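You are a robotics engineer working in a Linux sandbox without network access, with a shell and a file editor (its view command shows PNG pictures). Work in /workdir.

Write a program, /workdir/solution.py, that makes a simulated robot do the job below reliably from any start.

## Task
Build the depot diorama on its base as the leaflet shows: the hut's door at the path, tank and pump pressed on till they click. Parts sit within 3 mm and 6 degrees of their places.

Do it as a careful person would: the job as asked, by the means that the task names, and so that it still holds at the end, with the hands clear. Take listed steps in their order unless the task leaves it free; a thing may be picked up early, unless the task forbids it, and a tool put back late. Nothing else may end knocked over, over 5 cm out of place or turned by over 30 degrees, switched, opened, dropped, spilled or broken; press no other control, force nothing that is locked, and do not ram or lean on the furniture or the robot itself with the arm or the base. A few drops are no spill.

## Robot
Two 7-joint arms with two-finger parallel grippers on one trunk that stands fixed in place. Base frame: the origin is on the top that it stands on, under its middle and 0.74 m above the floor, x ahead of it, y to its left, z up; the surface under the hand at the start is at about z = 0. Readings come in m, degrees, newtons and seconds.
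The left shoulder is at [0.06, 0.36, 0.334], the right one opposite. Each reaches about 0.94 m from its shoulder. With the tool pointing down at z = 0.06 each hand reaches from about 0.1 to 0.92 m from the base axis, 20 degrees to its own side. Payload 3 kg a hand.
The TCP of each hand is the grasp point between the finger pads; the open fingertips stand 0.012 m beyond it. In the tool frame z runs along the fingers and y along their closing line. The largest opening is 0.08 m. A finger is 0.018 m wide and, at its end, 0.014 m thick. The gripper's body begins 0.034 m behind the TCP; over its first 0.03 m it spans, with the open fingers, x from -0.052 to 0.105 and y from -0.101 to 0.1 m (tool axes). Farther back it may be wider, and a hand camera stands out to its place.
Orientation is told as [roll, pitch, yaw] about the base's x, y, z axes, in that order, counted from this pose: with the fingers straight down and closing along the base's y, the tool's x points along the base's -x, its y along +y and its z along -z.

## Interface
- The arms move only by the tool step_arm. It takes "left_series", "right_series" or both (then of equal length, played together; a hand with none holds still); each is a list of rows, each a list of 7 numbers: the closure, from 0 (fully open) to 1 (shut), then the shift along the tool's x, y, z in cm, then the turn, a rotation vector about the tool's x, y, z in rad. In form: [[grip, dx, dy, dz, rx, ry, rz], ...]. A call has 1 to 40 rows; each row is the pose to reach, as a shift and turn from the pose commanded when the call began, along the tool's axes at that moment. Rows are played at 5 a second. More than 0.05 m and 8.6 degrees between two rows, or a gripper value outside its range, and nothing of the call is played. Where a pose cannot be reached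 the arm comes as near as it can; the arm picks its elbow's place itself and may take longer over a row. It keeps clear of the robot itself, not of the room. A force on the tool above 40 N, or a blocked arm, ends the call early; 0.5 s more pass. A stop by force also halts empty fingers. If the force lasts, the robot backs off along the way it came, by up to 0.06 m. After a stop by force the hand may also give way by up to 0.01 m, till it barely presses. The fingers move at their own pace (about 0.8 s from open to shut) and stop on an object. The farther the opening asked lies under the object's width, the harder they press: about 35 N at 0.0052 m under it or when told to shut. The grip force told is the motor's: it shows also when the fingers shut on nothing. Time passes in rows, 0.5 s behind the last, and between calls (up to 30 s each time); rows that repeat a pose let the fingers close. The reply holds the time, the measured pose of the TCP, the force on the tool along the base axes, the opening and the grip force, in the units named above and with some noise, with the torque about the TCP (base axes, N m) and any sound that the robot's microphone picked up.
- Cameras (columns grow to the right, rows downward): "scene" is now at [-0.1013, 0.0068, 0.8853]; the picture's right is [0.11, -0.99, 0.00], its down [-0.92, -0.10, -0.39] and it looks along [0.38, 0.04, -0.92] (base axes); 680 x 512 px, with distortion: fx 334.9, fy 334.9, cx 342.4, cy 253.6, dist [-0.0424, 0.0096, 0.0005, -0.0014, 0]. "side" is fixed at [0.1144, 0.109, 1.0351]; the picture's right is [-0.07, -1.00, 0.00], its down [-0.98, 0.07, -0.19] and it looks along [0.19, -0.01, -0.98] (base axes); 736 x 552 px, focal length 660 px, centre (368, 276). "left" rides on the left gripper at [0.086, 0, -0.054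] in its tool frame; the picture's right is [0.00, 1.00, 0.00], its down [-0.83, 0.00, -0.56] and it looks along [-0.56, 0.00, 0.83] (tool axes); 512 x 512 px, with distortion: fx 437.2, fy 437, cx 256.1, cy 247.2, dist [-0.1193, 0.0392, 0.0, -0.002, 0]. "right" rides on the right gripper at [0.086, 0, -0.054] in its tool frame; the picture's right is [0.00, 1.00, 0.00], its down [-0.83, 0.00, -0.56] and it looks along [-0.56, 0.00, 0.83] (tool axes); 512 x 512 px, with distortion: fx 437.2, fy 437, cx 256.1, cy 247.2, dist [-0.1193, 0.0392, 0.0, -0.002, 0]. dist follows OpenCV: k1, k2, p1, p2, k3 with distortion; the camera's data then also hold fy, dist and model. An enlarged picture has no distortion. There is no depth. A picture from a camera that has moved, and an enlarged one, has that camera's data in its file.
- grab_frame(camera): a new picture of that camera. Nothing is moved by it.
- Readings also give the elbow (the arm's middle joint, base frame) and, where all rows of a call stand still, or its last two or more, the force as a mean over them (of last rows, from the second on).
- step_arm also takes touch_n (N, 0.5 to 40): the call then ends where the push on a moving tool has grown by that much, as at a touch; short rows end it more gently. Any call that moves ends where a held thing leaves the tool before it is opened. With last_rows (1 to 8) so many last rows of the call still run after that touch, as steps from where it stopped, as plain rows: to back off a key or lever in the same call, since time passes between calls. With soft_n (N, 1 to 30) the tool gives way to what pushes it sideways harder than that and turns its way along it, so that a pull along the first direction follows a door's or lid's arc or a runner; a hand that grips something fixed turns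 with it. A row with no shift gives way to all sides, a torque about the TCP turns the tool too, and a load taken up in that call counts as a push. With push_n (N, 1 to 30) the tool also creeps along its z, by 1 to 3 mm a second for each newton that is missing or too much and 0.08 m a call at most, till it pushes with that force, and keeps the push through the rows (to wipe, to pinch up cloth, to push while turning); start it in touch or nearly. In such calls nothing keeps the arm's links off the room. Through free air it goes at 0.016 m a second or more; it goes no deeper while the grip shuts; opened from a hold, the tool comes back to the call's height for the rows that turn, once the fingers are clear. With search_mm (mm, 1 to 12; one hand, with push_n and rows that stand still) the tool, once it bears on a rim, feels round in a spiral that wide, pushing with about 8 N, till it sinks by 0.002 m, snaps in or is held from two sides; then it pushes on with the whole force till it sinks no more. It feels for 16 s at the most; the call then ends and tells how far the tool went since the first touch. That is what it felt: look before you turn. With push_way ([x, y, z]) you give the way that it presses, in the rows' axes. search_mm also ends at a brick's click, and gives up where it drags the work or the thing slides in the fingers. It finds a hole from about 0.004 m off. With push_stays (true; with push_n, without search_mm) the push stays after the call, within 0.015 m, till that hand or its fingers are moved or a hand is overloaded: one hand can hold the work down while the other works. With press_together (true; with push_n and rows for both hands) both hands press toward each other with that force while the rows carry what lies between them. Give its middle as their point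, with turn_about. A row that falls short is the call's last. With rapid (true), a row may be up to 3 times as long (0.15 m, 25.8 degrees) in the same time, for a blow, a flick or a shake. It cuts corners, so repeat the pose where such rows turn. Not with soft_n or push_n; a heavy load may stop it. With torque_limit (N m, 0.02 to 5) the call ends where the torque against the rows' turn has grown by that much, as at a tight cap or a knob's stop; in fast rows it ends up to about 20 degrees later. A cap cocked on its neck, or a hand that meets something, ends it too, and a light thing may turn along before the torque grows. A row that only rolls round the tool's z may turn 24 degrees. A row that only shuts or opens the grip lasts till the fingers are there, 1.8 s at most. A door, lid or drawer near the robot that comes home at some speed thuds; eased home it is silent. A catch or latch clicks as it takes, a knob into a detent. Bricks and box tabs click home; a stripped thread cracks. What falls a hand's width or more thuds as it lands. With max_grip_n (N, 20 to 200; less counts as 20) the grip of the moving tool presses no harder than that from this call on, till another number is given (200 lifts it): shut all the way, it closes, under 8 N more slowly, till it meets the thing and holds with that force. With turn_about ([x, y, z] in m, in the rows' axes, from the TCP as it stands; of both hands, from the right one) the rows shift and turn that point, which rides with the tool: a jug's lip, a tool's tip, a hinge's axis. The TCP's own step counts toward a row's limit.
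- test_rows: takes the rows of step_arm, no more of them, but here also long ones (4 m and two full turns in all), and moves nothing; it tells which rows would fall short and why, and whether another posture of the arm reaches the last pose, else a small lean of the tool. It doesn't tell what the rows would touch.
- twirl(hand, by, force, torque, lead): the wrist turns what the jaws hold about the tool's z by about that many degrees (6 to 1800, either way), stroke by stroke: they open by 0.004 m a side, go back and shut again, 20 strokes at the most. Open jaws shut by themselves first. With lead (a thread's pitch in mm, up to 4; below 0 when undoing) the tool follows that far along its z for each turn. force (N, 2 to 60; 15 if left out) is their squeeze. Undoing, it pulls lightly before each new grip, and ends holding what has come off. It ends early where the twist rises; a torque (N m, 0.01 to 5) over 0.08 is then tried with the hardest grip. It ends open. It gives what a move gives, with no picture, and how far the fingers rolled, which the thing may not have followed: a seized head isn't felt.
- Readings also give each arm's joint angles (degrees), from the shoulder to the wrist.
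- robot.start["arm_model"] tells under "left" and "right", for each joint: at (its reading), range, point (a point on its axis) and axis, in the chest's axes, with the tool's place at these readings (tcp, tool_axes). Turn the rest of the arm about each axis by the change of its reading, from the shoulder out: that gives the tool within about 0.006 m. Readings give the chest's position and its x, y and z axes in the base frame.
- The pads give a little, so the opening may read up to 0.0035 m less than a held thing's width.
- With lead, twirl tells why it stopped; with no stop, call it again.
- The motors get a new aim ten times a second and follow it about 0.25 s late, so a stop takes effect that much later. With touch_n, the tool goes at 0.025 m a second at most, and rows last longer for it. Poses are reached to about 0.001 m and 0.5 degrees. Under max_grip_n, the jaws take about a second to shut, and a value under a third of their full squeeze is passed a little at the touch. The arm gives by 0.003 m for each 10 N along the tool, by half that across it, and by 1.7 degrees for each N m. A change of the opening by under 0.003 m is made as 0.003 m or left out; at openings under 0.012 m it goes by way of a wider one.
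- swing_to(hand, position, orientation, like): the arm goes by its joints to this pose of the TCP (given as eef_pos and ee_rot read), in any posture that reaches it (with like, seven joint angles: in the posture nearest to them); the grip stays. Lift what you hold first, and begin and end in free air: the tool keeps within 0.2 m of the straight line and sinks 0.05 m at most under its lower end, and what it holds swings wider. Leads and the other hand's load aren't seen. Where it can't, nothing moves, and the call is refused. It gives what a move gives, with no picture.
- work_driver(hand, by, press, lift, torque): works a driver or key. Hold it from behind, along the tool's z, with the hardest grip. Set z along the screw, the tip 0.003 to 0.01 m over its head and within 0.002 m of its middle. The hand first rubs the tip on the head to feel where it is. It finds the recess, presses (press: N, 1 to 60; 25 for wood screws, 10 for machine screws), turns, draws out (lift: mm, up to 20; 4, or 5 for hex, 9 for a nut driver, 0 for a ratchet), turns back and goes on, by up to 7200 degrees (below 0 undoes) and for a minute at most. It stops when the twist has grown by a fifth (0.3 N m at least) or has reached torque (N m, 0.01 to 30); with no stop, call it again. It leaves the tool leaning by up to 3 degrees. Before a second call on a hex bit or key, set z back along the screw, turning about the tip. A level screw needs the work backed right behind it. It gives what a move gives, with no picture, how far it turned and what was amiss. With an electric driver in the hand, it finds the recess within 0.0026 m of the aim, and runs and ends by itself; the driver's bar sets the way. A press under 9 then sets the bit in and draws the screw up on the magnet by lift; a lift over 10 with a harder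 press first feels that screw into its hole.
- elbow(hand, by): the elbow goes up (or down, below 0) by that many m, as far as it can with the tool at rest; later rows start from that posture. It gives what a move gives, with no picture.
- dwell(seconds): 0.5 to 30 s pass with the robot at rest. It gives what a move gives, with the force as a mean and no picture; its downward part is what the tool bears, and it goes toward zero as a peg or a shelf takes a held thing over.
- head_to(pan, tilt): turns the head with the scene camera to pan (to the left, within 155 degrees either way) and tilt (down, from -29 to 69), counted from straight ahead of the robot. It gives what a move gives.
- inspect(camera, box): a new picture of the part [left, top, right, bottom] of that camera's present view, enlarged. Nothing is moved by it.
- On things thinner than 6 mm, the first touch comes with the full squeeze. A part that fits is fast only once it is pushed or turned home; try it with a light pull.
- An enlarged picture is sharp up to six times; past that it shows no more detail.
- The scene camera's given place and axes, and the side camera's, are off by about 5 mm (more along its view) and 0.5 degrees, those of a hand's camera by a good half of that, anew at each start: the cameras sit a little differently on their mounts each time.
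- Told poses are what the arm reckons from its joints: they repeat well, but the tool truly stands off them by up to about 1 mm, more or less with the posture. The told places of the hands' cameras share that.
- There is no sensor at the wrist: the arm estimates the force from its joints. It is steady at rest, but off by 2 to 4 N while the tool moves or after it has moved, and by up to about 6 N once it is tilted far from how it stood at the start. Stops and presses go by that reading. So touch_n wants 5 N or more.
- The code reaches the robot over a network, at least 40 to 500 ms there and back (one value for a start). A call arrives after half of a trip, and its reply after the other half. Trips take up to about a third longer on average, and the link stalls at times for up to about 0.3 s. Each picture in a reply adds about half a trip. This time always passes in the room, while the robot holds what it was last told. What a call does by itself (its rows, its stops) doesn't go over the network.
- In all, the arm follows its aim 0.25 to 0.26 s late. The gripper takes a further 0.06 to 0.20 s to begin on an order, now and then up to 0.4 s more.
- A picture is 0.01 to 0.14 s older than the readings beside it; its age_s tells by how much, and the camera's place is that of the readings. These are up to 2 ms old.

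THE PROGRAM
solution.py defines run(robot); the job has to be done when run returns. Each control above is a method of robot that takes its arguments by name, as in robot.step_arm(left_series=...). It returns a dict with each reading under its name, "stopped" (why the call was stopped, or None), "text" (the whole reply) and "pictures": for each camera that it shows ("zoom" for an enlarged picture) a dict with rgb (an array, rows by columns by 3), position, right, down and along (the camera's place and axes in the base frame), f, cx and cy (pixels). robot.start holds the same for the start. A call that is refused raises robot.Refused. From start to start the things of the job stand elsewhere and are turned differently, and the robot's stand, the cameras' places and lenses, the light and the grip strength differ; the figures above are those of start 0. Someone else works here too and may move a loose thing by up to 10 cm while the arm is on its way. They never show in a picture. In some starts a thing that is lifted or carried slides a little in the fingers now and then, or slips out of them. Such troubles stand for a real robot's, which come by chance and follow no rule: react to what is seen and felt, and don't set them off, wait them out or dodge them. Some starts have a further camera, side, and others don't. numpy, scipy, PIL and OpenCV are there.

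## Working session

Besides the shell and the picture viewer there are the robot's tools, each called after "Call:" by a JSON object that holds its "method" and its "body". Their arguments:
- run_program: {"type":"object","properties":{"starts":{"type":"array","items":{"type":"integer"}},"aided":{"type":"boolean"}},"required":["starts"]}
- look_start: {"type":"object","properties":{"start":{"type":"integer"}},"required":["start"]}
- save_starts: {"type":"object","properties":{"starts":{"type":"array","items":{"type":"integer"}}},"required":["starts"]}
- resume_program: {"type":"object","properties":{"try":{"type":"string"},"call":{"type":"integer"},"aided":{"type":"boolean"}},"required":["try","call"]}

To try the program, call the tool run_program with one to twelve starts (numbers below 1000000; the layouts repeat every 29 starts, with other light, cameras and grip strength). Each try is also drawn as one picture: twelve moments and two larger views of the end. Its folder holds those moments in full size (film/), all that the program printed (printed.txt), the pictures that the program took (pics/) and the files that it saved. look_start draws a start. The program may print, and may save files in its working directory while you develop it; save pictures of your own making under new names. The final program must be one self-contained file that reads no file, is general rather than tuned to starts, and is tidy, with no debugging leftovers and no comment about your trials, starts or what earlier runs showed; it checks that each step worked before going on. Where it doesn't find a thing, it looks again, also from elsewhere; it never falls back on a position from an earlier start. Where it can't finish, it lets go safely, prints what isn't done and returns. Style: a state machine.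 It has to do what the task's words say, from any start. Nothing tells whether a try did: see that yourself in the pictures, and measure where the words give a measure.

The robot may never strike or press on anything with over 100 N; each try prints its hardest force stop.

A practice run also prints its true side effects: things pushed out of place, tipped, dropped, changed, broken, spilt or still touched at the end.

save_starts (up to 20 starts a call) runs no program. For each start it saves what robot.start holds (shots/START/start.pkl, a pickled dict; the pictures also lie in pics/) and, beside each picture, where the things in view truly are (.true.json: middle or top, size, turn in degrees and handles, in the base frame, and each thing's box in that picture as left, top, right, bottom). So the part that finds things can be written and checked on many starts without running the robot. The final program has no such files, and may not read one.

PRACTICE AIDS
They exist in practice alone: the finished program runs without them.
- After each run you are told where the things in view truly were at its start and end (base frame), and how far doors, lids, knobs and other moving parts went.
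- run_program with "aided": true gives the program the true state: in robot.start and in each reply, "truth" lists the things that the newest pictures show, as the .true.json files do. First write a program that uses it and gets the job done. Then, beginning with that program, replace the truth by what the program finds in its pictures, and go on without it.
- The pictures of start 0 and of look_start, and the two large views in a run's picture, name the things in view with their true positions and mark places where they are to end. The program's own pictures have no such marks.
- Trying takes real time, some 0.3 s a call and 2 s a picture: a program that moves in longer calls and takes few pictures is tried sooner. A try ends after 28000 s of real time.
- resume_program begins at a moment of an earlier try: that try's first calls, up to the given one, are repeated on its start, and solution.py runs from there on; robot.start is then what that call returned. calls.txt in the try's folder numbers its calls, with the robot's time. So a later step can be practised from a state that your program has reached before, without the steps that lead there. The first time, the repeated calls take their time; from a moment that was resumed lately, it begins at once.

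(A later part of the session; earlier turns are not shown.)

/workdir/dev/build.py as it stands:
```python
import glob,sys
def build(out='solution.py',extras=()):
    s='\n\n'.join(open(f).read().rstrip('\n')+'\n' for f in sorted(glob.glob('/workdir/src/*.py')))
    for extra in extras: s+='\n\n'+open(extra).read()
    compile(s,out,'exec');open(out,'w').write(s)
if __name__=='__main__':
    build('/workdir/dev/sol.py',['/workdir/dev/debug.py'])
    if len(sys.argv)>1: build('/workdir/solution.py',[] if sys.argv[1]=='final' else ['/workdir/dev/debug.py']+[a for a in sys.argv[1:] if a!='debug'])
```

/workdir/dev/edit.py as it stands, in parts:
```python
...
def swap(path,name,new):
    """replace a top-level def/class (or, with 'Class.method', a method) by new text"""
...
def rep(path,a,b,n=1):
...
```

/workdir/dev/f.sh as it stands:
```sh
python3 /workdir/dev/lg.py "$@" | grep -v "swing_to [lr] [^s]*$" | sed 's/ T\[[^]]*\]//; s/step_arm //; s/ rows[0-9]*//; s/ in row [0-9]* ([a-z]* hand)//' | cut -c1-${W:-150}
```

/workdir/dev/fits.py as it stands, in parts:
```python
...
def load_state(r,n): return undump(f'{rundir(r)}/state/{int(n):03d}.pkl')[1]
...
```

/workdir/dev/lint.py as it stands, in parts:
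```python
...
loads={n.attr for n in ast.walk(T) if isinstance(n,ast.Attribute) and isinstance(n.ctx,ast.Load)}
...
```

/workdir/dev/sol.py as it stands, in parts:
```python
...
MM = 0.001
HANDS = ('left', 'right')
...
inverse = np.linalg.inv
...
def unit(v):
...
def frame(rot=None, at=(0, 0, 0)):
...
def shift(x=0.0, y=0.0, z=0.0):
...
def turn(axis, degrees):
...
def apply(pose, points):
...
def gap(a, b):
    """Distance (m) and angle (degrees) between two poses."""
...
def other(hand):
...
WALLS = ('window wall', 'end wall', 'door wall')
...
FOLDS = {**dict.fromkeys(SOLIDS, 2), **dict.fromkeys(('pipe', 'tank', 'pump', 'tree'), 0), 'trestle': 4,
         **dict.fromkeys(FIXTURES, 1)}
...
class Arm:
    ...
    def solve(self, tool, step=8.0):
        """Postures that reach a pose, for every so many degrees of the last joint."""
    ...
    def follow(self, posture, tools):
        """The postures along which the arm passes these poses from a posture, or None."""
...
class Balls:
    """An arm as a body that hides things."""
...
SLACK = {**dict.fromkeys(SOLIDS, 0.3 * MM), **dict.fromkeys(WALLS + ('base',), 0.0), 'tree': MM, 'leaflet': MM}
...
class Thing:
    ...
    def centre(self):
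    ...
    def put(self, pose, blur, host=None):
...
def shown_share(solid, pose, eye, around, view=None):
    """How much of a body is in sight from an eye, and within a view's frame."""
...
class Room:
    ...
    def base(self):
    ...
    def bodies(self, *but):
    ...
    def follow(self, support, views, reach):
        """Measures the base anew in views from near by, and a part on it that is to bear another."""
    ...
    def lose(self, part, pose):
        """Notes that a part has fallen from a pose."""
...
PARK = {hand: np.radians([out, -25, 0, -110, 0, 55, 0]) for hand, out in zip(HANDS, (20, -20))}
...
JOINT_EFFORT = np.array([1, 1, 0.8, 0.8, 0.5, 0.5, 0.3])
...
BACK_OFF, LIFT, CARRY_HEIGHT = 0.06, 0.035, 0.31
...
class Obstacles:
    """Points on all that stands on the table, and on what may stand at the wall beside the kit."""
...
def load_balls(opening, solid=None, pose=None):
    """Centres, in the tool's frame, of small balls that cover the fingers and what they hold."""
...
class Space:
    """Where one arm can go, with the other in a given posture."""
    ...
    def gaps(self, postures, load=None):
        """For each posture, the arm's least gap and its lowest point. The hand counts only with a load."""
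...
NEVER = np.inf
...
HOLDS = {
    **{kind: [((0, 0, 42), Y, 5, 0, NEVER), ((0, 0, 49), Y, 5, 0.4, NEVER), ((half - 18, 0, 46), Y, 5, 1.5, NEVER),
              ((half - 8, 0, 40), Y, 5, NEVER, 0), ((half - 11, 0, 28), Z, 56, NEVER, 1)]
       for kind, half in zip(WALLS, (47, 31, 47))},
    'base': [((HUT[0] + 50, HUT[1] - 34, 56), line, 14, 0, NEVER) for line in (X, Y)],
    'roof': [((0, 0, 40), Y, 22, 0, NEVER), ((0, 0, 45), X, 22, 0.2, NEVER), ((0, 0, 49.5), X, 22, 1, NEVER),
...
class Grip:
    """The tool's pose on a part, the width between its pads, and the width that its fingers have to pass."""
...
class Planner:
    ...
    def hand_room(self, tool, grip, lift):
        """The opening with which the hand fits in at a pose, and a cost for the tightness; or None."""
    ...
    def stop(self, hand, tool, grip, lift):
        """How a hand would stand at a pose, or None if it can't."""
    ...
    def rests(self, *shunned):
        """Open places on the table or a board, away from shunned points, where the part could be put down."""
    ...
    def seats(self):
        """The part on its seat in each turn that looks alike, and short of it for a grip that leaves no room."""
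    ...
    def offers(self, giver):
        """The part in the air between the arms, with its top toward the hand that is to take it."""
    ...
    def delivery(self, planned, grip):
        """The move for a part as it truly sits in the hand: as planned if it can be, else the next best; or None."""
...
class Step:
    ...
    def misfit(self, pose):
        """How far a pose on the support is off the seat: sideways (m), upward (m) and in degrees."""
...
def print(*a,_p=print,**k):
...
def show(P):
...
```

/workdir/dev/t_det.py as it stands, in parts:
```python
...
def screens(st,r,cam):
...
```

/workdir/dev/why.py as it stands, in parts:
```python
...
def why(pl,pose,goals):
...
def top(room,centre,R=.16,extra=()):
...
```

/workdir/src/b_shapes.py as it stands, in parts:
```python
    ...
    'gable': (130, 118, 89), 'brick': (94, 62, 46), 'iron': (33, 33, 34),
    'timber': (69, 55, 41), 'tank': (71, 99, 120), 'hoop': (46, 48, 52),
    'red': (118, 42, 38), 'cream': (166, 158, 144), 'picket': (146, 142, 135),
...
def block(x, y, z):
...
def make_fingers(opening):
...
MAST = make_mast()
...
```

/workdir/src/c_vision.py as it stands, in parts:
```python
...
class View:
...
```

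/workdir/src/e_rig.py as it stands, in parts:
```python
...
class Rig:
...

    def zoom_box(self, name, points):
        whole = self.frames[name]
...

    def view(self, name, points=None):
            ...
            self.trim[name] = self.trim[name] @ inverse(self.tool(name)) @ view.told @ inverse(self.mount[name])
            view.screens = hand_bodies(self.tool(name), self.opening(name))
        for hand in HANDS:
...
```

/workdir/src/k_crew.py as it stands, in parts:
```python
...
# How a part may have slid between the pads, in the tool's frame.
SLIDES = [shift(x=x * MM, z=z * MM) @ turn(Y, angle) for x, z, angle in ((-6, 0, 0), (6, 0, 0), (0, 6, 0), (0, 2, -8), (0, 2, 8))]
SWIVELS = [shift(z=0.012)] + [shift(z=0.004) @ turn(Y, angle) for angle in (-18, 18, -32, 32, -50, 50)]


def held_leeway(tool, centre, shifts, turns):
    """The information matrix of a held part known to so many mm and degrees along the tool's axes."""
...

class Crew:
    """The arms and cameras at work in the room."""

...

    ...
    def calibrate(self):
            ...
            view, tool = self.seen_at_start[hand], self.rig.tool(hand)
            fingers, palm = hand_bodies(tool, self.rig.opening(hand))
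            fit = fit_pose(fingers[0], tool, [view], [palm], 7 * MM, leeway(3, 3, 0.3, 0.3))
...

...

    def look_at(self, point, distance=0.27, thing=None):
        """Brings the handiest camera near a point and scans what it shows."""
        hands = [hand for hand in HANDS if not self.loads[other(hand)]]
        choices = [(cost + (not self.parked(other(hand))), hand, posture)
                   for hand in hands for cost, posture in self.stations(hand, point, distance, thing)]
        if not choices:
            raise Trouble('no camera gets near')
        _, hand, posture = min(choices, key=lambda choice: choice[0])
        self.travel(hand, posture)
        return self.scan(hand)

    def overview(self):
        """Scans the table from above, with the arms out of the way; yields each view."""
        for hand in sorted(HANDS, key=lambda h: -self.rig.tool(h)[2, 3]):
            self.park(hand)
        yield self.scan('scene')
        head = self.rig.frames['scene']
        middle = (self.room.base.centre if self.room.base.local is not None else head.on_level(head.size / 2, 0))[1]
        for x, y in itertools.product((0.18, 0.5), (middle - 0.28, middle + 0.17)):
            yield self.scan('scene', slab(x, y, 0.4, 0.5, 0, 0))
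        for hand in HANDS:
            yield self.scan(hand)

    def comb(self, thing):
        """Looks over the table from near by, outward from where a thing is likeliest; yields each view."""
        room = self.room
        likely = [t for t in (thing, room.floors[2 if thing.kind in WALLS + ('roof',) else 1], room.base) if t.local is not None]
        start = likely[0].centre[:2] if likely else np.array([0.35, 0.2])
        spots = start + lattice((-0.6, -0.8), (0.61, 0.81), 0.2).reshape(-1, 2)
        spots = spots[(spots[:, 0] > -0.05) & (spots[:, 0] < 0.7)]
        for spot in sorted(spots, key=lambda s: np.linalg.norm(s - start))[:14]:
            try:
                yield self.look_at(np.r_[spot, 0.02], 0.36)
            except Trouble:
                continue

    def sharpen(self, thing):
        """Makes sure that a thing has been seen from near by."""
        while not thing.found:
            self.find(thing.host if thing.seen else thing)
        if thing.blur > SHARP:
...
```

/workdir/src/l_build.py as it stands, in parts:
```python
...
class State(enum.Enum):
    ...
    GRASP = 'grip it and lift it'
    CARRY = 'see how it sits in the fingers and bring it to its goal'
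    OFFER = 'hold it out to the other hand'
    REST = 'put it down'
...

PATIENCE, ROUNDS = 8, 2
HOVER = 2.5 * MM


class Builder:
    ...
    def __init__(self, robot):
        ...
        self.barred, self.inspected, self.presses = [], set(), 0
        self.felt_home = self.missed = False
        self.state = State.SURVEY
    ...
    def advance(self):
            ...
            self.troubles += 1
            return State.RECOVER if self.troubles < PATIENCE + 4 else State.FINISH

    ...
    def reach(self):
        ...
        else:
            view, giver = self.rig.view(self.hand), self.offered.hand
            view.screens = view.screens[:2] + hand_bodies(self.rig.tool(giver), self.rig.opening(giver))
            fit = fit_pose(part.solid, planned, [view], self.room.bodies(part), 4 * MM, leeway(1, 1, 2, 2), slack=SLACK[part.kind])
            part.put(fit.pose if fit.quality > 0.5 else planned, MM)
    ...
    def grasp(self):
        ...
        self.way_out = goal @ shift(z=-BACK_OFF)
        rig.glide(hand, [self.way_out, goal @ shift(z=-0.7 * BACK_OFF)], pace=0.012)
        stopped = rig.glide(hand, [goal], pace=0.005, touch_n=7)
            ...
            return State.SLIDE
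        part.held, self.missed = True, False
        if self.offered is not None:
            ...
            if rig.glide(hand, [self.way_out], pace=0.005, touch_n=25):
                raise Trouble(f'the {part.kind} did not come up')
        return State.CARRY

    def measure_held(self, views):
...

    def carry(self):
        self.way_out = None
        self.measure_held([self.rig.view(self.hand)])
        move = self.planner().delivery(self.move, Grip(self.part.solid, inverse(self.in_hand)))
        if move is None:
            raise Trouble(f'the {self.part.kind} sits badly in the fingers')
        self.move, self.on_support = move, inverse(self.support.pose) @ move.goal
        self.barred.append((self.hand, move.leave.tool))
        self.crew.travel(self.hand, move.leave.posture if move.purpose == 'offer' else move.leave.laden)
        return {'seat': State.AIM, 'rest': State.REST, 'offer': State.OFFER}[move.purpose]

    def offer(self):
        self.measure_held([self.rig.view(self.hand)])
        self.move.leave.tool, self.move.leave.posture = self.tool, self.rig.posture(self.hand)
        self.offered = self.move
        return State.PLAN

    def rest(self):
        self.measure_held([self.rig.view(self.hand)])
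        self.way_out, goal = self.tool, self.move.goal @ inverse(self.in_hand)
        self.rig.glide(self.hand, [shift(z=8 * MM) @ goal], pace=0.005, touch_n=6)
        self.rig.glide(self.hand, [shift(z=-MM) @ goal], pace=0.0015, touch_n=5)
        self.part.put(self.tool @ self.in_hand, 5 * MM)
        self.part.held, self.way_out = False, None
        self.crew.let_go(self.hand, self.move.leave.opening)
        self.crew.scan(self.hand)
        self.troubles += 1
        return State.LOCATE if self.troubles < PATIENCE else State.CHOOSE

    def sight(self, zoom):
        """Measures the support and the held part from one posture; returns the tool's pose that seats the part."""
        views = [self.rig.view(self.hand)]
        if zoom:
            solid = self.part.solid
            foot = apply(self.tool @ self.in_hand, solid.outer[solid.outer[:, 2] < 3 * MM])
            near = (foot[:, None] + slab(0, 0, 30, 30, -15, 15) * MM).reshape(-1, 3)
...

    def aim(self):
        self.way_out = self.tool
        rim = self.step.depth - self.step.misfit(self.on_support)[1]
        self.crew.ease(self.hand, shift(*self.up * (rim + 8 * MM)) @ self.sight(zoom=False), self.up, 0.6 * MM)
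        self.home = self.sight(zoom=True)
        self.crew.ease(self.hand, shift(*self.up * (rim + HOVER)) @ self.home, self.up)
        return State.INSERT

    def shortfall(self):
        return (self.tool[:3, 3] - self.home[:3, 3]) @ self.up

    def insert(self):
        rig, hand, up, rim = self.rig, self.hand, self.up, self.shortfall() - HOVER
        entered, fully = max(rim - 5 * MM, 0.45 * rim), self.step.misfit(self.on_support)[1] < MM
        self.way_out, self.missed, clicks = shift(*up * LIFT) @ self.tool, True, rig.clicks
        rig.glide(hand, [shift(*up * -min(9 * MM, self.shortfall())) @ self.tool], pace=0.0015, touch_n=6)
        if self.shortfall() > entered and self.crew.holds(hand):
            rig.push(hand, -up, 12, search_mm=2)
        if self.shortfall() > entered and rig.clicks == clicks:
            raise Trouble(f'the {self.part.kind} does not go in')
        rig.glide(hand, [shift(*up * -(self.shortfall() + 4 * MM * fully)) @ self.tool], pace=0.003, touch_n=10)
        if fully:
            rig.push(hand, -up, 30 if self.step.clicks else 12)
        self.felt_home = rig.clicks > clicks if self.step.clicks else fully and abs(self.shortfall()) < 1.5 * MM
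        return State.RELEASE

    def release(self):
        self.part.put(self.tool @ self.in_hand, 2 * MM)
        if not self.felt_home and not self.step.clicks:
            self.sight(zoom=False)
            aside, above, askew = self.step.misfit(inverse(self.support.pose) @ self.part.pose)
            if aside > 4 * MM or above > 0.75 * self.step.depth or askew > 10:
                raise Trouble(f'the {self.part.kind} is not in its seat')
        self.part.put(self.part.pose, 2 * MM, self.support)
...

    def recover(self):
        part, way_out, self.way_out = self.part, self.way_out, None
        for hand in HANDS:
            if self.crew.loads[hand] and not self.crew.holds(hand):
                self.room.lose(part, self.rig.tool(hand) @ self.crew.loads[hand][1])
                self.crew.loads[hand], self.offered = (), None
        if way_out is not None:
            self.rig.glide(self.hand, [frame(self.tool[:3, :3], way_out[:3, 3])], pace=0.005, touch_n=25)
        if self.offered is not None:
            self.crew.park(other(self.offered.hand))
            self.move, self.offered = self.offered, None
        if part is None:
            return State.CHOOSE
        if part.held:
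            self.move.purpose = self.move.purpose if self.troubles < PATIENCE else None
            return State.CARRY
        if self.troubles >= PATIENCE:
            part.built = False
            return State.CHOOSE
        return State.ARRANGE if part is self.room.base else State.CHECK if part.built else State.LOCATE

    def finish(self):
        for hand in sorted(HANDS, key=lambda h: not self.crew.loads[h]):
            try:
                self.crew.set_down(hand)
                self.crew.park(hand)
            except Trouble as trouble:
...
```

```bash
cd /workdir && cat > dev/tmp0.py <<'EOF'
from edit import *
K='/workdir/src/k_crew.py';E='/workdir/src/e_rig.py';L='/workdir/src/l_build.py'
rep('/workdir/src/b_shapes.py',"'hoop': (46, 48, 52)","'hoop': (34, 37, 40)")
swap(E,'Rig.view','''
    def view(self, name, points=None, closely=False):
        """A new picture; with points, enlarged on them. It hides what is near the other hand, unless closely."""
        box = None if points is None else self.zoom_box(name, points)
        if box:
            view = View(self.call('inspect', camera=name, box=box)['pictures']['zoom'], self.cameras[name])
        else:
            view = View(self.call('grab_frame', camera=name)['pictures'][name], self.cameras[name])
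            self.frames[name].told = view.told
        if name in HANDS:
            self.trim[name] = self.trim[name] @ inverse(self.tool(name)) @ view.told @ inverse(self.mount[name])
            view.screens = self.hand_bodies(name)
        for hand in HANDS:
            shown = BALL_LINK < 5 if hand == name else ~(HAND_BALLS & closely)
            view.screens.append((Balls(self.balls(hand)[shown], BALL_SIZE[shown] + 0.008), np.eye(4)))
        view.screens.append((MAST, np.eye(4)))
        return view
''')
rep(E,'''    def zoom_box(self''','''    def hand_bodies(self, hand):
        return [(make_fingers(self.opening(hand) / MM), self.tool(hand)), (PALM, self.tool(hand))]

    def zoom_box(self''')
swap('/workdir/src/d_arm.py','hand_bodies','')
rep(K,"hand_bodies(tool, self.rig.opening(hand))","self.rig.hand_bodies(hand)")
swap(K,'Crew.stations','''
    def stations(self, hand, point, stances, fault):
        """(cost, hand, posture) of places from which a hand's camera sees a point.

        stances lists (distance, tilt of the tool, cost); fault tells the cost of an eye's place.
        """
        rival, found = other(hand), []
        space = self.space(hand) if self.loads[rival] else Space(self.rig, hand, Obstacles(self.room), PARK[rival])
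        load, now = load_balls(self.rig.opening(hand), *self.loads[hand]), self.rig.posture(hand)
        for (distance, tilt, cost), yaw in itertools.product(stances, range(0, 360, 30)):
            tool = turn(Z, yaw) @ frame(DOWN) @ turn(Y, tilt)
            camera = tool @ self.rig.mount[hand]
            place = shift(*point - apply(camera, distance * Z))
            postures, costs = space.postures(place @ tool, load)
            if len(postures):
                costs += 0.35 * np.linalg.norm((postures - now) * JOINT_EFFORT, axis=1) + (not self.parked(rival))
                found.append((costs.min() + cost + fault((place @ camera)[:3, 3]), hand, postures[costs.argmin()]))
        return found
''')
swap(K,'Crew.look_at','''
    def look_at(self, point, distance=0.27, thing=None):
        """Brings the handiest camera near a point, where it sees the thing there, and scans what it shows."""
        def fault(eye):
            return 6 - 6 * shown_share(thing.solid, thing.pose, eye, around) if thing else 0

        around = self.room.bodies(thing) + [(MAST, np.eye(4))]
        stances = [(distance + farther, tilt, 12 * farther + abs(tilt - 10) / 60)
                   for farther in (0, 0.08, 0.2) for tilt in (-15, 0, 17, 34)]
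        choices = [choice for hand in HANDS if not self.loads[other(hand)]
                   for choice in self.stations(hand, point, stances, fault)]
        if not choices:
            raise Trouble('no camera gets near')
        _, hand, posture = min(choices, key=lambda choice: choice[0])
        self.travel(hand, posture)
        return self.scan(hand)

    def side_views(self, holder, part):
        """The other hand's view of a held part, lined up by the fingers that hold it, if such a view can be had."""
        def fault(eye):
            shown = shown_share(part.solid, part.pose, eye, around + [fingers]) + shown_share(*fingers, eye, around)
            return 12 - 6 * shown + 10 * max(0.65 - abs(unit(eye - part.centre) @ tool[:3, 1]), 0)

        rig, hand, tool = self.rig, other(holder), self.rig.tool(holder)
        fingers, palm = rig.hand_bodies(holder)
        arm = Balls(rig.balls(holder)[~HAND_BALLS], BALL_SIZE[~HAND_BALLS] + 0.008)
        around = self.room.bodies(part) + [palm, (arm, np.eye(4)), (MAST, np.eye(4))]
        stances = [(distance, tilt, 2 * distance) for distance in (0.36, 0.5, 0.65, 0.8) for tilt in (-15, -26, -36)]
        choices = self.stations(hand, (part.centre + tool[:3, 3]) / 2, stances, fault)
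        points = np.vstack([apply(part.pose, part.solid.outer), apply(tool, [-0.02 * Z])])
        for _, _, posture in sorted(choices, key=lambda choice: choice[0])[:2]:
            self.swing(hand, posture)
            view = rig.view(hand, padded(points, 0.015), closely=True)
            fit = fit_pose(*fingers, [view], self.room.bodies() + [palm], 9 * MM, leeway(4, 4, 0.2, 0.2), slack=0.3 * MM)
            if fit.quality > 0.35:
                view.told = tool @ inverse(fit.pose) @ view.told
                view.screens += [fingers, palm]
                return [view]
        return []
''')
rep(K,'''SLIDES = [shift(x=x * MM, z=z * MM) @ turn(Y, angle) for x, z, angle in ((-6, 0, 0), (6, 0, 0), (0, 6, 0), (0, 2, -8), (0, 2, 8))]
SWIVELS = [shift(z=0.012)] + [shift(z=0.004) @ turn(Y, angle) for angle in (-18, 18, -32, 32, -50, 50)]
''','''SLIDES = [shift(x=x * MM, z=z * MM) @ turn(Y, angle)
          for x, z, angle in ((0, 0, 0), (0, 6, 0), (-6, 0, 0), (6, 0, 0), (0, 2, -8), (0, 2, 8))]
SWIVELS = [shift(x=x * MM, z=z * MM) @ turn(Y, angle) for angle in sorted(range(-84, 85, 12), key=abs)
           for x, z in ((0, 0), (0, 12), (-9, 5), (9, 5))]
''')
rep(K,'''class Crew:''','''def padded(points, margin):
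    return (points[:, None] + block(*[(-margin, margin)] * 3)).reshape(-1, 3)


class Crew:''')
EOF
python3 dev/tmp0.py && sed -n 20,50p src/b_shapes.py && grep -n "def make_fingers" -A22 src/b_shapes.py && grep -n "^FOLDS\|^LIES\|^HOLDERS" -A6 src/b_shapes.py | head -40
```

```text
def block(x, y, z):
    return np.array(list(itertools.product(x, y, z)), float)


def slab(cx, cy, wx, wy, z0, z1):
    return block((cx - wx / 2, cx + wx / 2), (cy - wy / 2, cy + wy / 2), (z0, z1))


def lathe(profile, cx=0.0, cy=0.0, sides=16):
    a = np.arange(sides) * 2 * np.pi / sides
    widen = 2 / (1 + np.cos(np.pi / sides))
    return np.vstack([np.c_[cx + widen * r * np.cos(a), cy + widen * r * np.sin(a),
                            np.full(sides, z)] for r, z in profile])


def prism(outline, z0, z1):
    outline = np.reshape(outline, (-1, 2))
    return np.vstack([np.c_[outline, np.full(len(outline), z)] for z in (z0, z1)])


def rod(a, b, radius):
    a, b = np.array(a, float), np.array(b, float)
    along = lathe([(radius, 0), (radius, np.linalg.norm(b - a))], sides=6)
    return apply(swing_onto(Z, b - a), along) + a


def fan(material, outline, z):
    """A painted patch of any star shape, as thin triangles."""
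    rim = np.reshape(outline, (-1, 2))
    return [(material, prism([rim.mean(0), p, q], z - FILM, z))
289:def make_fingers(opening):
290-    """Both fingers in the tool's frame, so many mm apart."""
291-    tip = [(s * x, z) for x, z in ((8.8, -5.6), (8.8, 8.4), (7.7, 10.7), (5.6, 12.2)) for s in (-1, 1)]
292-    pad, back = (np.array([(x, y, z) for x, z in tip for y in ys]) for ys in ((0, 9.45), (9.45, 14.2)))
293-    shank = np.vstack([block((-8.8, 8.8), (8.4, 14.2), (-5.6,)), block((-10.4, 10.4), (19, 25.5), (-24,))])
294-    pieces = [('rubber', pad), ('robot', back), ('robot', shank),
295-              ('robot', block((-10.4, 10.4), (12, 25.5), (-35, -24)))]
296-    return Solid([(material, (points + (0, opening / 2, 0)) * (1, side, 1))
297-                  for material, points in pieces for side in (-1, 1)])
298-
299-
300-WALLS = ('window wall', 'end wall', 'door wall')
301-FIXTURES = ('base', 'yard board', 'hut board', 'leaflet')
302-BOARD_TOP = 8
303-HOLDERS = {'hut board': (('window wall', 0, 126), ('end wall', 0, 74), ('door wall', 0, 22), ('end wall', 0, -30)),
304-           'yard board': (('pole', -52, 122), ('fence', -38, -62), ('fence', -38, -122))}
305-SOLIDS = {
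306-    'base': make_base(), 'window wall': make_wall(94, (-22, 22)), 'door wall': make_wall(94, ()),
307-    'end wall': make_wall(62, (0,)), 'roof': make_roof(), 'pipe': make_pipe(),
308-    'trestle': make_trestle(), 'tank': make_tank(), 'pump': make_pump(), 'tree': make_tree(),
309-    'pole': make_pole(), 'fence': make_fence(), 'leaflet': make_leaflet(),
310-    'hut board': make_board([(0, y + s, 52, 6, 22) for _, _, y in HOLDERS['hut board'] for s in (-6, 6)]),
311-    'yard board': make_board([(-52, 122, 30, 26, 24), (48, 116, 26, 26, 22), (52, -122, 26, 26, 22),
303:HOLDERS = {'hut board': (('window wall', 0, 126), ('end wall', 0, 74), ('door wall', 0, 22), ('end wall', 0, -30)),
304-           'yard board': (('pole', -52, 122), ('fence', -38, -62), ('fence', -38, -122))}
305-SOLIDS = {
306-    'base': make_base(), 'window wall': make_wall(94, (-22, 22)), 'door wall': make_wall(94, ()),
307-    'end wall': make_wall(62, (0,)), 'roof': make_roof(), 'pipe': make_pipe(),
308-    'trestle': make_trestle(), 'tank': make_tank(), 'pump': make_pump(), 'tree': make_tree(),
309-    'pole': make_pole(), 'fence': make_fence(), 'leaflet': make_leaflet(),
--
319:FOLDS = {**dict.fromkeys(SOLIDS, 2), **dict.fromkeys(('pipe', 'tank', 'pump', 'tree'), 0), 'trestle': 4,
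320-         **dict.fromkeys(FIXTURES, 1)}
321-# The ways in which a thing can lie, beside standing upright.
322:LIES = {'pipe': ((Y, 84.3),), 'pump': ((Y, 91.4),), 'trestle': ((Y, 87.5), (Y, 154)),
323-        'tank': ((Y, 88.6), (Y, 161)), 'tree': ((Y, 107), (Y, 68)), 'pole': ((X, 90),), 'fence': ((X, 90),),
324-        'roof': ((X, 126), (Y, 90), (X, 180)), **dict.fromkeys(WALLS, ((X, 90),))}
325-# What a thing is recognised by: a board with its parts, the leaflet by its lowest figures.
326-LOOKS = {**SOLIDS, 'leaflet': Solid(SOLIDS['leaflet'].pieces[2:4] + [('paper', block((-92, 168), (-96, -95), (0, 1)))]),
327-         **{board: Solid(SOLIDS[board].pieces + [(material, points + (x, y, BOARD_TOP)) for kind, x, y in holders
328-                                                 for material, points in SOLIDS[kind].pieces])
```

```bash
cd /workdir && cat > dev/tmp0.py <<'EOF'
from edit import *
K='/workdir/src/k_crew.py';E='/workdir/src/e_rig.py';L='/workdir/src/l_build.py'
rep(L,"""    CARRY = 'see how it sits in the fingers and bring it to its goal'
""","""    CARRY = 'bring it to its goal'
    EYE = 'see whether it still sits in the fingers as it was gripped'
    WITNESS = 'see from the side how it sits in the fingers'
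""")
rep(L,"self.felt_home = self.missed = False","self.felt_home = self.doubted = self.witnessed = False")
rep(L,"HOVER = 2.5 * MM\n","HOVER = 2.5 * MM\nSLENDER = ('pipe', 'tree', 'pole')\n")
rep(L,"""            view, giver = self.rig.view(self.hand), self.offered.hand
            view.screens = view.screens[:2] + hand_bodies(self.rig.tool(giver), self.rig.opening(giver))
""","""            view = self.rig.view(self.hand, closely=True)
            view.screens += self.rig.hand_bodies(self.offered.hand)
""")
rep(L,"part.held, self.missed = True, False","part.held, self.doubted, self.witnessed = True, False, False")
rep(L,"""                raise Trouble(f'the {part.kind} did not come up')
        return State.CARRY
""","""                raise Trouble(f'the {part.kind} did not come up')
        return State.CARRY if self.measure_held([rig.view(hand)]).quality > 0.45 else State.WITNESS
""")
swap(L,'Builder.measure_held','''
    def fit_held(self, views, slip=None):
        """Fits the held part in views: near its known pose in the fingers, or loosely after a slip from that."""
        part, tool = self.part, self.tool
        wobble = 0.4 if self.witnessed or part.kind in WALLS + ('roof', 'trestle', 'fence') else 4
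        slip, slide, swivel = (np.eye(4), 0.5, wobble) if slip is None else (slip, 4, 6)
        start = tool @ slip @ self.in_hand
        prior = held_leeway(tool, apply(start, part.solid.centre), (slide, 0.3, slide), (wobble, swivel, wobble))
        reach = (2 + 2 * slide) * MM
        return fit_pose(part.solid, start, views, self.room.bodies(part), reach, prior, slack=SLACK[part.kind])

    def note_held(self, pose):
        if not self.crew.holds(self.hand):
            raise Trouble(f'the {self.part.kind} has slipped out')
        self.crew.loads[self.hand] = self.part.solid, inverse(self.tool) @ pose
        self.part.put(pose, MM)

    def measure_held(self, views):
        fit = self.fit_held(views)
        self.note_held(fit.pose)
        return fit

    def has_slid(self, views):
        """Measures the held part by its own hand's camera, and tells whether it seems to have slid."""
        fit = self.measure_held(views)
        slides = SLIDES[:1] if fit.quality > 0.88 else SLIDES
        return fit.quality < 0.55 or any(self.fit_held(views, slip).beats(fit, 0.5) for slip in slides)
''')
swap(L,'Builder.carry','''
    def carry(self):
        self.way_out, before = None, self.tool
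        self.crew.sharpen(self.room.base)
        move = self.planner().delivery(self.move, Grip(self.part.solid, inverse(self.in_hand)))
        if move is None:
            raise Trouble(f'the {self.part.kind} sits badly in the fingers')
        self.move, self.on_support = move, inverse(self.support.pose) @ move.goal
        self.crew.travel(self.hand, move.leave.posture if move.purpose == 'offer' else move.leave.laden)
        self.witnessed &= gap(before, self.tool)[0] < 0.08
        return State.EYE

    def eye(self):
        views, purpose = [self.rig.view(self.hand)], self.move.purpose
        self.doubted |= self.has_slid(views) or (purpose == 'seat' and self.part.kind in SLENDER)
        if self.doubted and not self.witnessed:
            return State.WITNESS
        self.barred.append((self.hand, self.move.leave.tool))
        if purpose == 'seat':
            self.sight(views, 4 * MM)
        return {'seat': State.AIM, 'rest': State.REST, 'offer': State.OFFER}[purpose]

    def witness(self):
        self.way_out, self.troubles = None, self.troubles + 0.25
        views = [self.rig.view(self.hand)] + self.crew.side_views(self.hand, self.part)
        best = kept = self.fit_held(views)
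        for slips, enough in ((SLIDES, 0.9), (SWIVELS, 0.62)):
            for fit in (self.fit_held(views, slip) for slip in slips if best.quality < enough):
                best = fit if fit.beats(kept, 0.3) and fit.quality > best.quality else best
        self.note_held(best.pose)
        if best is not kept:
            self.note_held(self.fit_held(views, np.eye(4)).pose)
        self.doubted, self.witnessed = False, True
        return State.CARRY
''')
rep(L,"""        self.measure_held([self.rig.view(self.hand)])
        self.move.leave.tool,""","""        self.move.leave.tool,""")
rep(L,"""        self.measure_held([self.rig.view(self.hand)])
        self.way_out, goal""","""        self.way_out, goal""")
swap(L,'Builder.sight','''
    def sight(self, views, reach):
        """Measures the support in views from the present posture, and notes the tool's pose that seats the part."""
        self.room.follow(self.support, views, reach)
        if not self.support.found:
            raise Trouble('the base is not where it was')
        self.home = self.support.pose @ self.on_support @ inverse(self.in_hand)
''')
swap(L,'Builder.aim','''
    def aim(self):
        rig, hand, solid, self.way_out = self.rig, self.hand, self.part.solid, self.tool
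        rim = self.step.depth - self.step.misfit(self.on_support)[1]
        self.crew.ease(hand, shift(*self.up * (rim + 8 * MM)) @ self.home, self.up, 0.6 * MM)
        foot = padded(apply(self.tool @ self.in_hand, solid.outer[solid.outer[:, 2] < 3 * MM]), 0.015)
        views = [rig.view(hand)] + ([rig.view(hand, foot)] if rig.zoom_box(hand, foot) else [])
        if self.has_slid(views) and not self.witnessed:
            raise Trouble(f'the {self.part.kind} may have slid in the fingers')
        self.sight(views, 1.5 * MM)
        self.crew.ease(hand, shift(*self.up * (rim + HOVER)) @ self.home, self.up)
        return State.INSERT
''')
swap(L,'Builder.insert','''
    def insert(self):
        rig, hand, step, up, rim = self.rig, self.hand, self.step, self.up, self.shortfall() - HOVER
        entered, fully = max(rim - 5 * MM, 0.45 * rim), step.misfit(self.on_support)[1] < MM
        self.way_out, clicks = shift(*up * LIFT) @ self.tool, rig.clicks
        rig.glide(hand, [shift(*up * -min(9 * MM, self.shortfall())) @ self.tool], pace=0.0015, touch_n=6)
        if self.shortfall() > entered and self.crew.holds(hand):
            rig.push(hand, -up, 12, search_mm=2)
        if self.shortfall() > entered and rig.clicks == clicks:
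            raise Trouble(f'the {step.kind} does not go in')
        rig.glide(hand, [shift(*up * -(self.shortfall() + 4 * MM * fully)) @ self.tool], pace=0.003, touch_n=10)
        if fully:
            rig.push(hand, -up, 30 if step.clicks else 12)
        down = abs(self.shortfall()) < 1.5 * MM
        self.felt_home = rig.clicks > clicks if step.clicks else fully and down
        if not down and not step.clicks:
            if not -2.5 * MM < self.shortfall() < max(3.5 * MM, step.depth - 0.018) or self.has_slid([rig.view(hand)]):
                raise Trouble(f'the {step.kind} is not in its seat')
        return State.RELEASE
''')
swap(L,'Builder.release','''
    def release(self):
        self.part.put(self.tool @ self.in_hand, 2 * MM, self.support)
        self.part.held, self.way_out, self.presses = False, None, 0
        self.crew.let_go(self.hand, self.move.leave.opening)
        return State.CHECK
''')
swap(L,'Builder.recover','''
    def recover(self):
        part, way_out, self.way_out = self.part, self.way_out, None
        for hand in HANDS:
            if self.crew.loads[hand] and not self.crew.holds(hand):
                self.room.lose(part, self.rig.tool(hand) @ self.crew.loads[hand][1])
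                self.crew.loads[hand], self.offered = (), None
        if way_out is not None:
            self.rig.glide(self.hand, [frame(self.tool[:3, :3], way_out[:3, 3])], pace=0.005, touch_n=25)
        if self.offered is not None:
            self.crew.park(other(self.offered.hand))
            self.move, self.offered = self.offered, None
        if part is None:
            return State.CHOOSE
        if part.held and self.troubles < PATIENCE + 3:
            self.move.purpose = self.move.purpose if self.troubles < PATIENCE else None
            self.doubted, self.witnessed = True, False
            return State.CARRY
        if part.held:
            self.room.lose(part, self.tool @ self.in_hand)
            self.crew.set_down(self.hand)
        if self.troubles >= PATIENCE:
            part.built = False
            return State.CHOOSE
        return State.ARRANGE if part is self.room.base else State.CHECK if part.built else State.LOCATE
''')
rep(L,"PATIENCE + 4 else","PATIENCE + 6 else")
EOF
python3 dev/tmp0.py && python3 dev/build.py && python3 dev/lint.py; bash dev/f.sh 11 3-6 | head -60
```

```text
unused globals ['_']
unused attrs []
long lines 15 of 2577
[3] REACH base call=17 t=48 cpu=78
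 18 r [332.21 -459.3 547.33] F[0. 0.7 0.3] o26.2 
 fit#0 review base q=0.93 n=163 d=[2.96 -1.26 0.63] [0.01 0.02 -0.15]
[4] GRASP base call=26 t=94 cpu=78
 27 r [284.22 310.31 101.63] F[0.4 0.3 -0.4] o26.2 
 28 {'touch_n': 7} r [279.32 309.51 58.33] F[1.3 -0.4 -0.7] o26.2 
 29 r [279.32 309.71 58.53] F[1.8 0.4 -0.7] o14.1 
[5] SLIDE base call=29 t=100 cpu=78
 30 {'touch_n': 20} r [301.57 330.86 56.23] F[-6.1 -6. 0.4] o16.6 
 31 r [301.67 330.86 56.33] F[-0.3 0. 0.6] o25.6 
 32 r [311.78 335.56 118.73] F[0. 1.2 -0.6] o25.6 
[6] CHOOSE base call=32 t=108 cpu=78
```

```bash
cd /workdir && cat dev/why2.py; cat dev/why.py; sed -n 1,60p dev/worlds.py; python3 dev/lg.py 11 | tail -22 | cut -c1-140
```

```text
"""python3 dev/why2.py S:stepindex : which grips work at the seat"""
from worlds import *
def upto(s,k):
    rig,room=world(int(s))
    for step in STEPS:
        part=[t for t in room.parts if t.kind==step.kind and not t.built][0]
        if int(k)==STEPS.index(step): return Planner(rig,room,part,step,[])
        part.put(room.named(step.support).pose@step.seat,MM);part.built=True
if __name__=='__main__':
  for a in sys.argv[1:]:
    pl=upto(*a.split(':'));g=pl.seats();print(a)
    for point,line,width,c,_ in HOLDS[pl.part.kind]:
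        if c is NEVER: continue
        along=X if line is Z else -Z;sq=frame(np.c_[np.cross(line,along),line,along]);out=''
        for tilt,flip,k in itertools.product(np.arange(-75,76,7.5),(0,180) if point[0] else (0,),(-1,-2)):
            grip=Grip(pl.part.solid,shift(*np.multiply(point,MM))@turn(line,tilt)@sq@turn(Z,flip)@shift(z=-3*MM));T=g.poses[k]@grip.pose
            if not grip.possible or not pl.hand_room(T,grip,g.lift): continue
            out+=f' {tilt:.0f}/{flip//180}{-k}:'
            for h,sp in pl.spaces.items():
                q=sp.arm.solve(T);out+=h[0]+('-' if not len(q) else 'OK' if pl.stop(h,T,grip,g.lift) else f'{sp.gaps(q)[0].max()*1000:.0f}')
        print(' ',point,width,out)
from worlds import *
import collections
def why(pl,pose,goals):
    C=collections.Counter();G=pl.grips(pose,goals)
    for least,cost,gp,grip,width in G[:1500]:
        tool=pl.off_floor(gp@grip,width);tag=f'w{width*1000:.0f}z{apply(grip,.003*Z)[2]*1000:.0f}'
        if tool is None: C[tag,'floor']+=1;continue
        g=Grip(pl.part.solid,inverse(gp)@tool)
        if not g.possible: C[tag,'self']+=1;continue
        if abs(g.width-width)>1.3*MM: C[tag,'width']+=1;continue
        if not pl.hand_room(tool,g,LIFT): C[tag,'room']+=1;continue
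        for h in pl.spaces:
            C[tag,h[0]+('arm' if not pl.stop(h,tool,g,LIFT) else 'leave' if not pl.best_leave(h,g,goals)[1] else 'OK')]+=1
    out={}
    for (t,r),n in C.items(): out.setdefault(t,[]).append(f'{r} {n}')
    print(goals.purpose,len(G),np.isfinite(goals.costs).sum(),'; '.join(t+': '+','.join(v) for t,v in out.items()))
def top(room,centre,R=.16,extra=()):
    im=np.full((400,400,3),255,np.uint8);P=Obstacles(room).points;P=P[np.argsort(P[:,2])]
    for t in room.floors: cv2.polylines(im,[((centre[1::-1]-apply(t.pose,t.solid.high*[[1,1,0],[1,-1,0],[-1,-1,0],[-1,1,0]])[:,1::-1])/R*200+200).astype(np.int32)],True,(0,0,0))
    col=cv2.applyColorMap(np.clip(P[:,2]/.15*255,0,255).astype(np.uint8),cv2.COLORMAP_JET).reshape(-1,3)
    for p,c in zip(((centre[1::-1]-P[:,1::-1])/R*200+200).astype(int),col): cv2.circle(im,tuple(map(int,p)),1,tuple(map(int,c)),-1)
    for y in(.36,-.36): cv2.circle(im,tuple(map(int,(centre[1::-1]-(y,.06))/R*200+200)),int(.076/R*200),(0,0,0))
    return im
if __name__=='__main__':
    ims=[]
    for a in sys.argv[1:]:
        s,k=a.split(':');rig,room=world(int(s))
        for step in STEPS:
            part=[t for t in room.parts if t.kind==step.kind and not t.built][0]
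            if step.kind==k or k==str(STEPS.index(step)): break
            part.put(room.named(step.support).pose@step.seat,MM);part.built=True
        pl=Planner(rig,room,part,step,[]);print(a,show(part.pose))
        for g in (pl.seats(),pl.offers('left' if part.centre[1]>.1 else 'right'),pl.rests()): why(pl,part.pose,g)
        ims.append(top(room,(part.centre+pl.seats().poses[0,:3,3])/2,.3) if k.isdigit() else top(room,part.centre))
    cv2.imwrite('/tmp/o.png',np.hstack(ims))
"""Rooms for the 29 layouts from the saved truth (planner tests)."""
from viz import *
import types
TRUTH=pickle.load(open('/workdir/dev/truth0.pkl','rb'))
def true_pose(t,az=0):
    R=turn(Z,t['yaw'])
    if t.get('tilt',0)>15: R=turn(Z,t['yaw']+az)@turn(Y,t['tilt'])
    return frame(at=t['centre'])@R@shift(0,0,-t['size'][2]/2)
EXTRA={11:('roof',None),18:('roof',None),12:('leaflet',None)}
def world(s):
    st=pickle.load(open(f'/workdir/shots/{s}/start.pkl','rb'));rig=Rig(types.SimpleNamespace(start=st));room=Room(rig.arms)
    T=[t for t in TRUTH[s] if t['name'] in KIND];P={}
    for t in T: P.setdefault(KIND[t['name']],[]).append(t)
    def board(name,a,b):
        h=HOLDERS[name];u=np.subtract(P[h[a][0]][0]['centre'],np.mean([t['centre'] for t in P[h[b][0]]],0));hb=np.mean([x[1:] for x in h if x[0]==h[b][0]],0);v=np.subtract(h[a][1:],hb)
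        R=turn(Z,np.degrees(np.arctan2(u[1],u[0])-np.arctan2(v[1],v[0])));c=P[h[a][0]][0]['centre']
        return shift(c[0],c[1])@R@shift(-h[a][1]*MM,-h[a][2]*MM)
    room.things[1].put(board('yard board',0,1),MM);room.things[2].put(board('hut board',0,2),MM)
    for th in room.things:
        if th.seen: continue
        if P.get(th.kind):
            t=P[th.kind].pop();best=None
            for az in ((95,275) if th.kind=='pipe' else (0,90,180,270)):
                p=true_pose(t,az);pts=apply(p,th.solid.skin[::7])
                d=min([.002]+[o.solid.distance(apply(inverse(o.pose),pts[pts[:,2]>.012])).min(initial=1) for o in room.things if o.seen]) if t.get('tilt',0)>15 and (pts[:,2]>.012).any() else 0
                if best is None or d>best[0]+.001: best=d,p
            p=best[1]
            if th.kind not in FIXTURES: o=apply(p,th.solid.outer);p=shift(z=(room.level(o)-o[:,2]).max())@p
            if th.kind=='leaflet' and abs(t['yaw']+90)>45: p=p@turn(Z,-90 if abs(t['yaw'])<45 else 180)
            th.put(p,MM)
            if s==0 and th.kind=='pipe': th.put(pickle.load(open('/workdir/dev/W0.pkl','rb'))['pipe'],MM)
        else:
            fits=pickle.load(open('/workdir/dev/det.pkl','rb'))[s];p=[f[2] for f in fits if f[0]==th.kind][0]
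            o=apply(p,th.solid.outer);th.put(shift(z=((room.level(o) if th.kind=='roof' else 0)-o[:,2]).max())@p,MM)
    return rig,room
def lean(T): return f"{angle_between(T[:3,2],-Z)*(1 if T[2,0]>=0 else -1):.0f}"
if __name__=='__main__':
    for s in map(int,sys.argv[1:]) if sys.argv[1:] else range(29):
        rig,room=world(s);line=f'{s}:';t0=time.time();tr=0;at=dict(PARK);nl=0;hands=''
        p=handier_base(rig,room,room.base.pose)
        if p is not None:
            m=Planner(rig,room,room.base,None,[]).best_move(room.base.pose,Goals('seat',LIFT,[(0,p)]),MOST_COST)
            line+=f' SLIDE {twist(inverse(room.base.pose)@p)} {m and round(m.cost,1)} {time.time()-t0:.0f}s;';room.base.put(p,MM)
        for step in STEPS:
            part=room.loose(step.kind);seat=room.named(step.support).pose@step.seat
            offer=None
            for n in range(4):
                t1=time.time();pl=Planner(rig,room,part,step,[],offer);m=pl.plan();t1=time.time()-t1
                if m is None and not offer and (c:=pl.clearing()): line+=f' CLEAR {c[0].kind} {c[1].cost:.1f};';c[0].put(c[1].goal,MM);continue
                if m is None: line+=f' {step.kind} NONE';break
                hands+=m.hand[0]
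                if m.cost>3.5 or m.purpose!='seat' or t1>8 or n: line+=f' {step.kind[:5]}{dict(seat="",rest="*",offer=">")[m.purpose]} {m.cost:.1f} {lean(m.take.tool)}/{lean(m.leave.tool)} w{m.grip.width*1000:.0f}{f" {t1:.0f}s" if t1>8 else ""};'
                t1=time.time();rival=offer.leave.posture if offer else PARK[other(m.hand)];full=Space(rig,m.hand,Obstacles(room),rival);at[other(m.hand)]=PARK[other(m.hand)]
                sp=Space(rig,m.hand,Obstacles(room,[part]),PARK[other(m.hand)])
                jobs=[(full,at[m.hand],m.take.empty,load_balls(m.take.opening)),(sp,m.take.laden,m.leave.laden,load_balls(m.grip.width,part.solid,inverse(m.grip.pose)))]
                if offer: jobs.append((Space(rig,offer.hand,Obstacles(room),m.take.posture),offer.leave.empty,PARK[offer.hand],load_balls(.03)))
                for k,(S,a,b,l) in enumerate(jobs):
                    r=S.route(a,b,l)
                    if r is None: line+=f' NOROUTE({step.kind},{k})'
                    else: nl+=sum(len(S.legs(p,q)) for p,q in zip(r,r[1:]))

[7] t=108 LOCATE: l3.1/23/23 sf-0.6  [0.3 -0.4 0.2] 
[17] t=162 LOCATE: l2.0/30/30 sf-0.6  [0.1 -0.6 0.4] 
[27] t=208 LOCATE: l1.8/23/23 sf1.1  [0.1 -0.1 0.2] 
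[37] t=249 LOCATE: l3.6/15/15 R[41] R[41] R[41] S sf-0.3  [0.4 0.1 0.6] 
[47] t=304 LOCATE: l3.9/45/45 sf0.4  [0.5 0.1 0.2] 
[57] t=352 LOCATE: l4.2/12/68 sf-0.5  [0.2 0. 0.6] 
[67] t=403 LOCATE: r0.6/0/0 sf-0.1  [0.3 -0.1 0.7] 
[77] t=457 LOCATE: r0.5/3/0 sf-1.3  [0.4 -0.4 1.2] 
[87] t=501 LOCATE: l4.8/18/38 OFFER[92] r2.1/43/0 sf-1.2  [0.4 -0. 0.1] 
[102] t=584 LOCATE: r0.2/1/0 S ![108]the tree does not go in. sf15.7 S sf2.5  [1.3 1. 0.3] unfelt
[116] t=661 LOCATE: l4.3/45/45 S sf0.3  [0. 0.2 0.4] 
[126] t=715 LOCATE: ![127]no grip on the fence has room. l3.3/45/45 ![130]no grip on the fence has room. l3.3/45/45 ![133]no grip on the fen
[151] t=726 LOCATE: r3.1/1/0 sf0.2  [0.4 0.3 0.3] 
[161] t=812 LOCATE: ![162]no grip on the fence has room. r0.9/1/1 ![165]no grip on the fence has room. r0.9/1/1 ![168]no grip on the fence h
[186] t=860 INSPECT:
[188] t=902 INSPECT:
[189] t=902 FINISH: ![189]fence.
```

```bash
cd /workdir && cat > dev/why3.py <<'EOF'
"""python3 dev/why3.py START:n ... : why a logged PLAN state has no grip"""
from why import *
from fits import load_state
def atseat(pl):
    g=pl.seats()
    for point,line,width,c,_ in HOLDS[pl.part.kind]:
        if c is NEVER: continue
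        along=X if line is Z else -Z;sq=frame(np.c_[np.cross(line,along),line,along]);out=''
        for tilt,flip,k in itertools.product(np.arange(-75,76,7.5),(0,180) if point[0] else (0,),(-1,-2)):
            grip=Grip(pl.part.solid,shift(*np.multiply(point,MM))@turn(line,tilt)@sq@turn(Z,flip)@shift(z=-3*MM));T=g.poses[k]@grip.pose
            if not grip.possible or not pl.hand_room(T,grip,g.lift): continue
            out+=f' {tilt:.0f}/{flip//180}{-k}:'
            for h,sp in pl.spaces.items():
                q=sp.arm.solve(T);out+=h[0]+('-' if not len(q) else 'OK' if pl.stop(h,T,grip,g.lift) else f'{sp.gaps(q)[0].max()*1000:.0f}')
        print(' ',point,width,out[:300])
if __name__=='__main__':
    ims=[]
    for a in sys.argv[1:]:
        b=load_state(*a.split(':'));pl=b.planner();part=b.part;print(a,part.kind,show(part.pose),'base',show(b.room.base.pose))
        for g in (pl.seats(),pl.offers('left' if part.centre[1]>.1 else 'right'),pl.rests()): why(pl,part.pose,g)
        if FOLDS[part.kind]: atseat(pl)
        ims+=[top(b.room,part.centre,.25),top(b.room,pl.seats().poses[0,:3,3],.3)]
    cv2.imwrite('/tmp/o.png',np.hstack(ims))
EOF
cd dev && rm -f /tmp/o.png; python3 lg.py 12 | cut -c1-170; python3 why3.py 11:127
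```

```text
[4] t=57 LOCATE: ![4]the window wall is not where it was seen. l1.2/15/15 sf1.2  [0.2 -0.1 0.5] 
[16] t=156 LOCATE: l0.7/1/0 sf-0.2  [0.1 0. 1.] 
[26] t=205 LOCATE: l2.8/8/7 sf0.1  [0.2 0.1 0.1] 
[36] t=261 LOCATE: l0.9/15/15 sf0.0  [0.2 -0.1 0.2] 
[46] t=312 LOCATE: ![46]the roof is not where it was seen. ![48]the roof is nowhere to be seen. ![50]the roof is nowhere to be seen. ![52]the roof is nowhere to be seen. 
[63] t=1084 LOCATE: l3.4/30/30 sf-0.3  [0.5 -0.1 0.8] 
[73] t=1146 LOCATE: l4.2/45/44 sf0.9  [0.4 -0.3 0.4] 
[83] t=1206 LOCATE: ![84]no grip on the pump has room. l1.7/45/45 ![87]no grip on the pump has room. l1.7/45/45 ![90]no grip on the pump has room. l1.7/45/45 ![93]no grip
[108] t=1232 LOCATE: l8.6/60/60 ![113]the base is not where it was. ![116]the base is not where it was. ![119]the base is not where it was. ![122]the base is not where it
[143] t=1354 tree: ![143]roof, pipe, pump, tree, pole, fence, fence.
11:127 fence [201.38  73.42   6.74] rpy[  0.18  -0.93 -82.26] base [290.62 316.64  -0.07] rpy[ -0.01  -0.   -86.31]
seat 233 6 w5z37: lleave 20,rleave 18,larm 1,rarm 3,room 6,self 5; w5z42: lleave 22,rleave 19,rarm 3,room 8,self 4; w5z38: lleave 43,rleave 39,rarm 4,self 11,room 12; w6z40: lleave 42,rleave 39,larm 2,rarm 5,room 14,self 10; w74z38: lleave 19,rleave 19,room 11,larm 3,rarm 3
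offer 101 12 w6z40: lOK 42,rOK 39,larm 2,rarm 5,room 14,self 10; w74z38: lOK 19,rOK 19,room 11,larm 3,rarm 3
rest 5 64 w74z38: room 5
  (0, 0, 37) 4.8 
  (0, 0, 42) 4.8 
  (12, 0, 38) 4.8 
  (28, 0, 40) 6 
  (0, 0, 38) 74 
```

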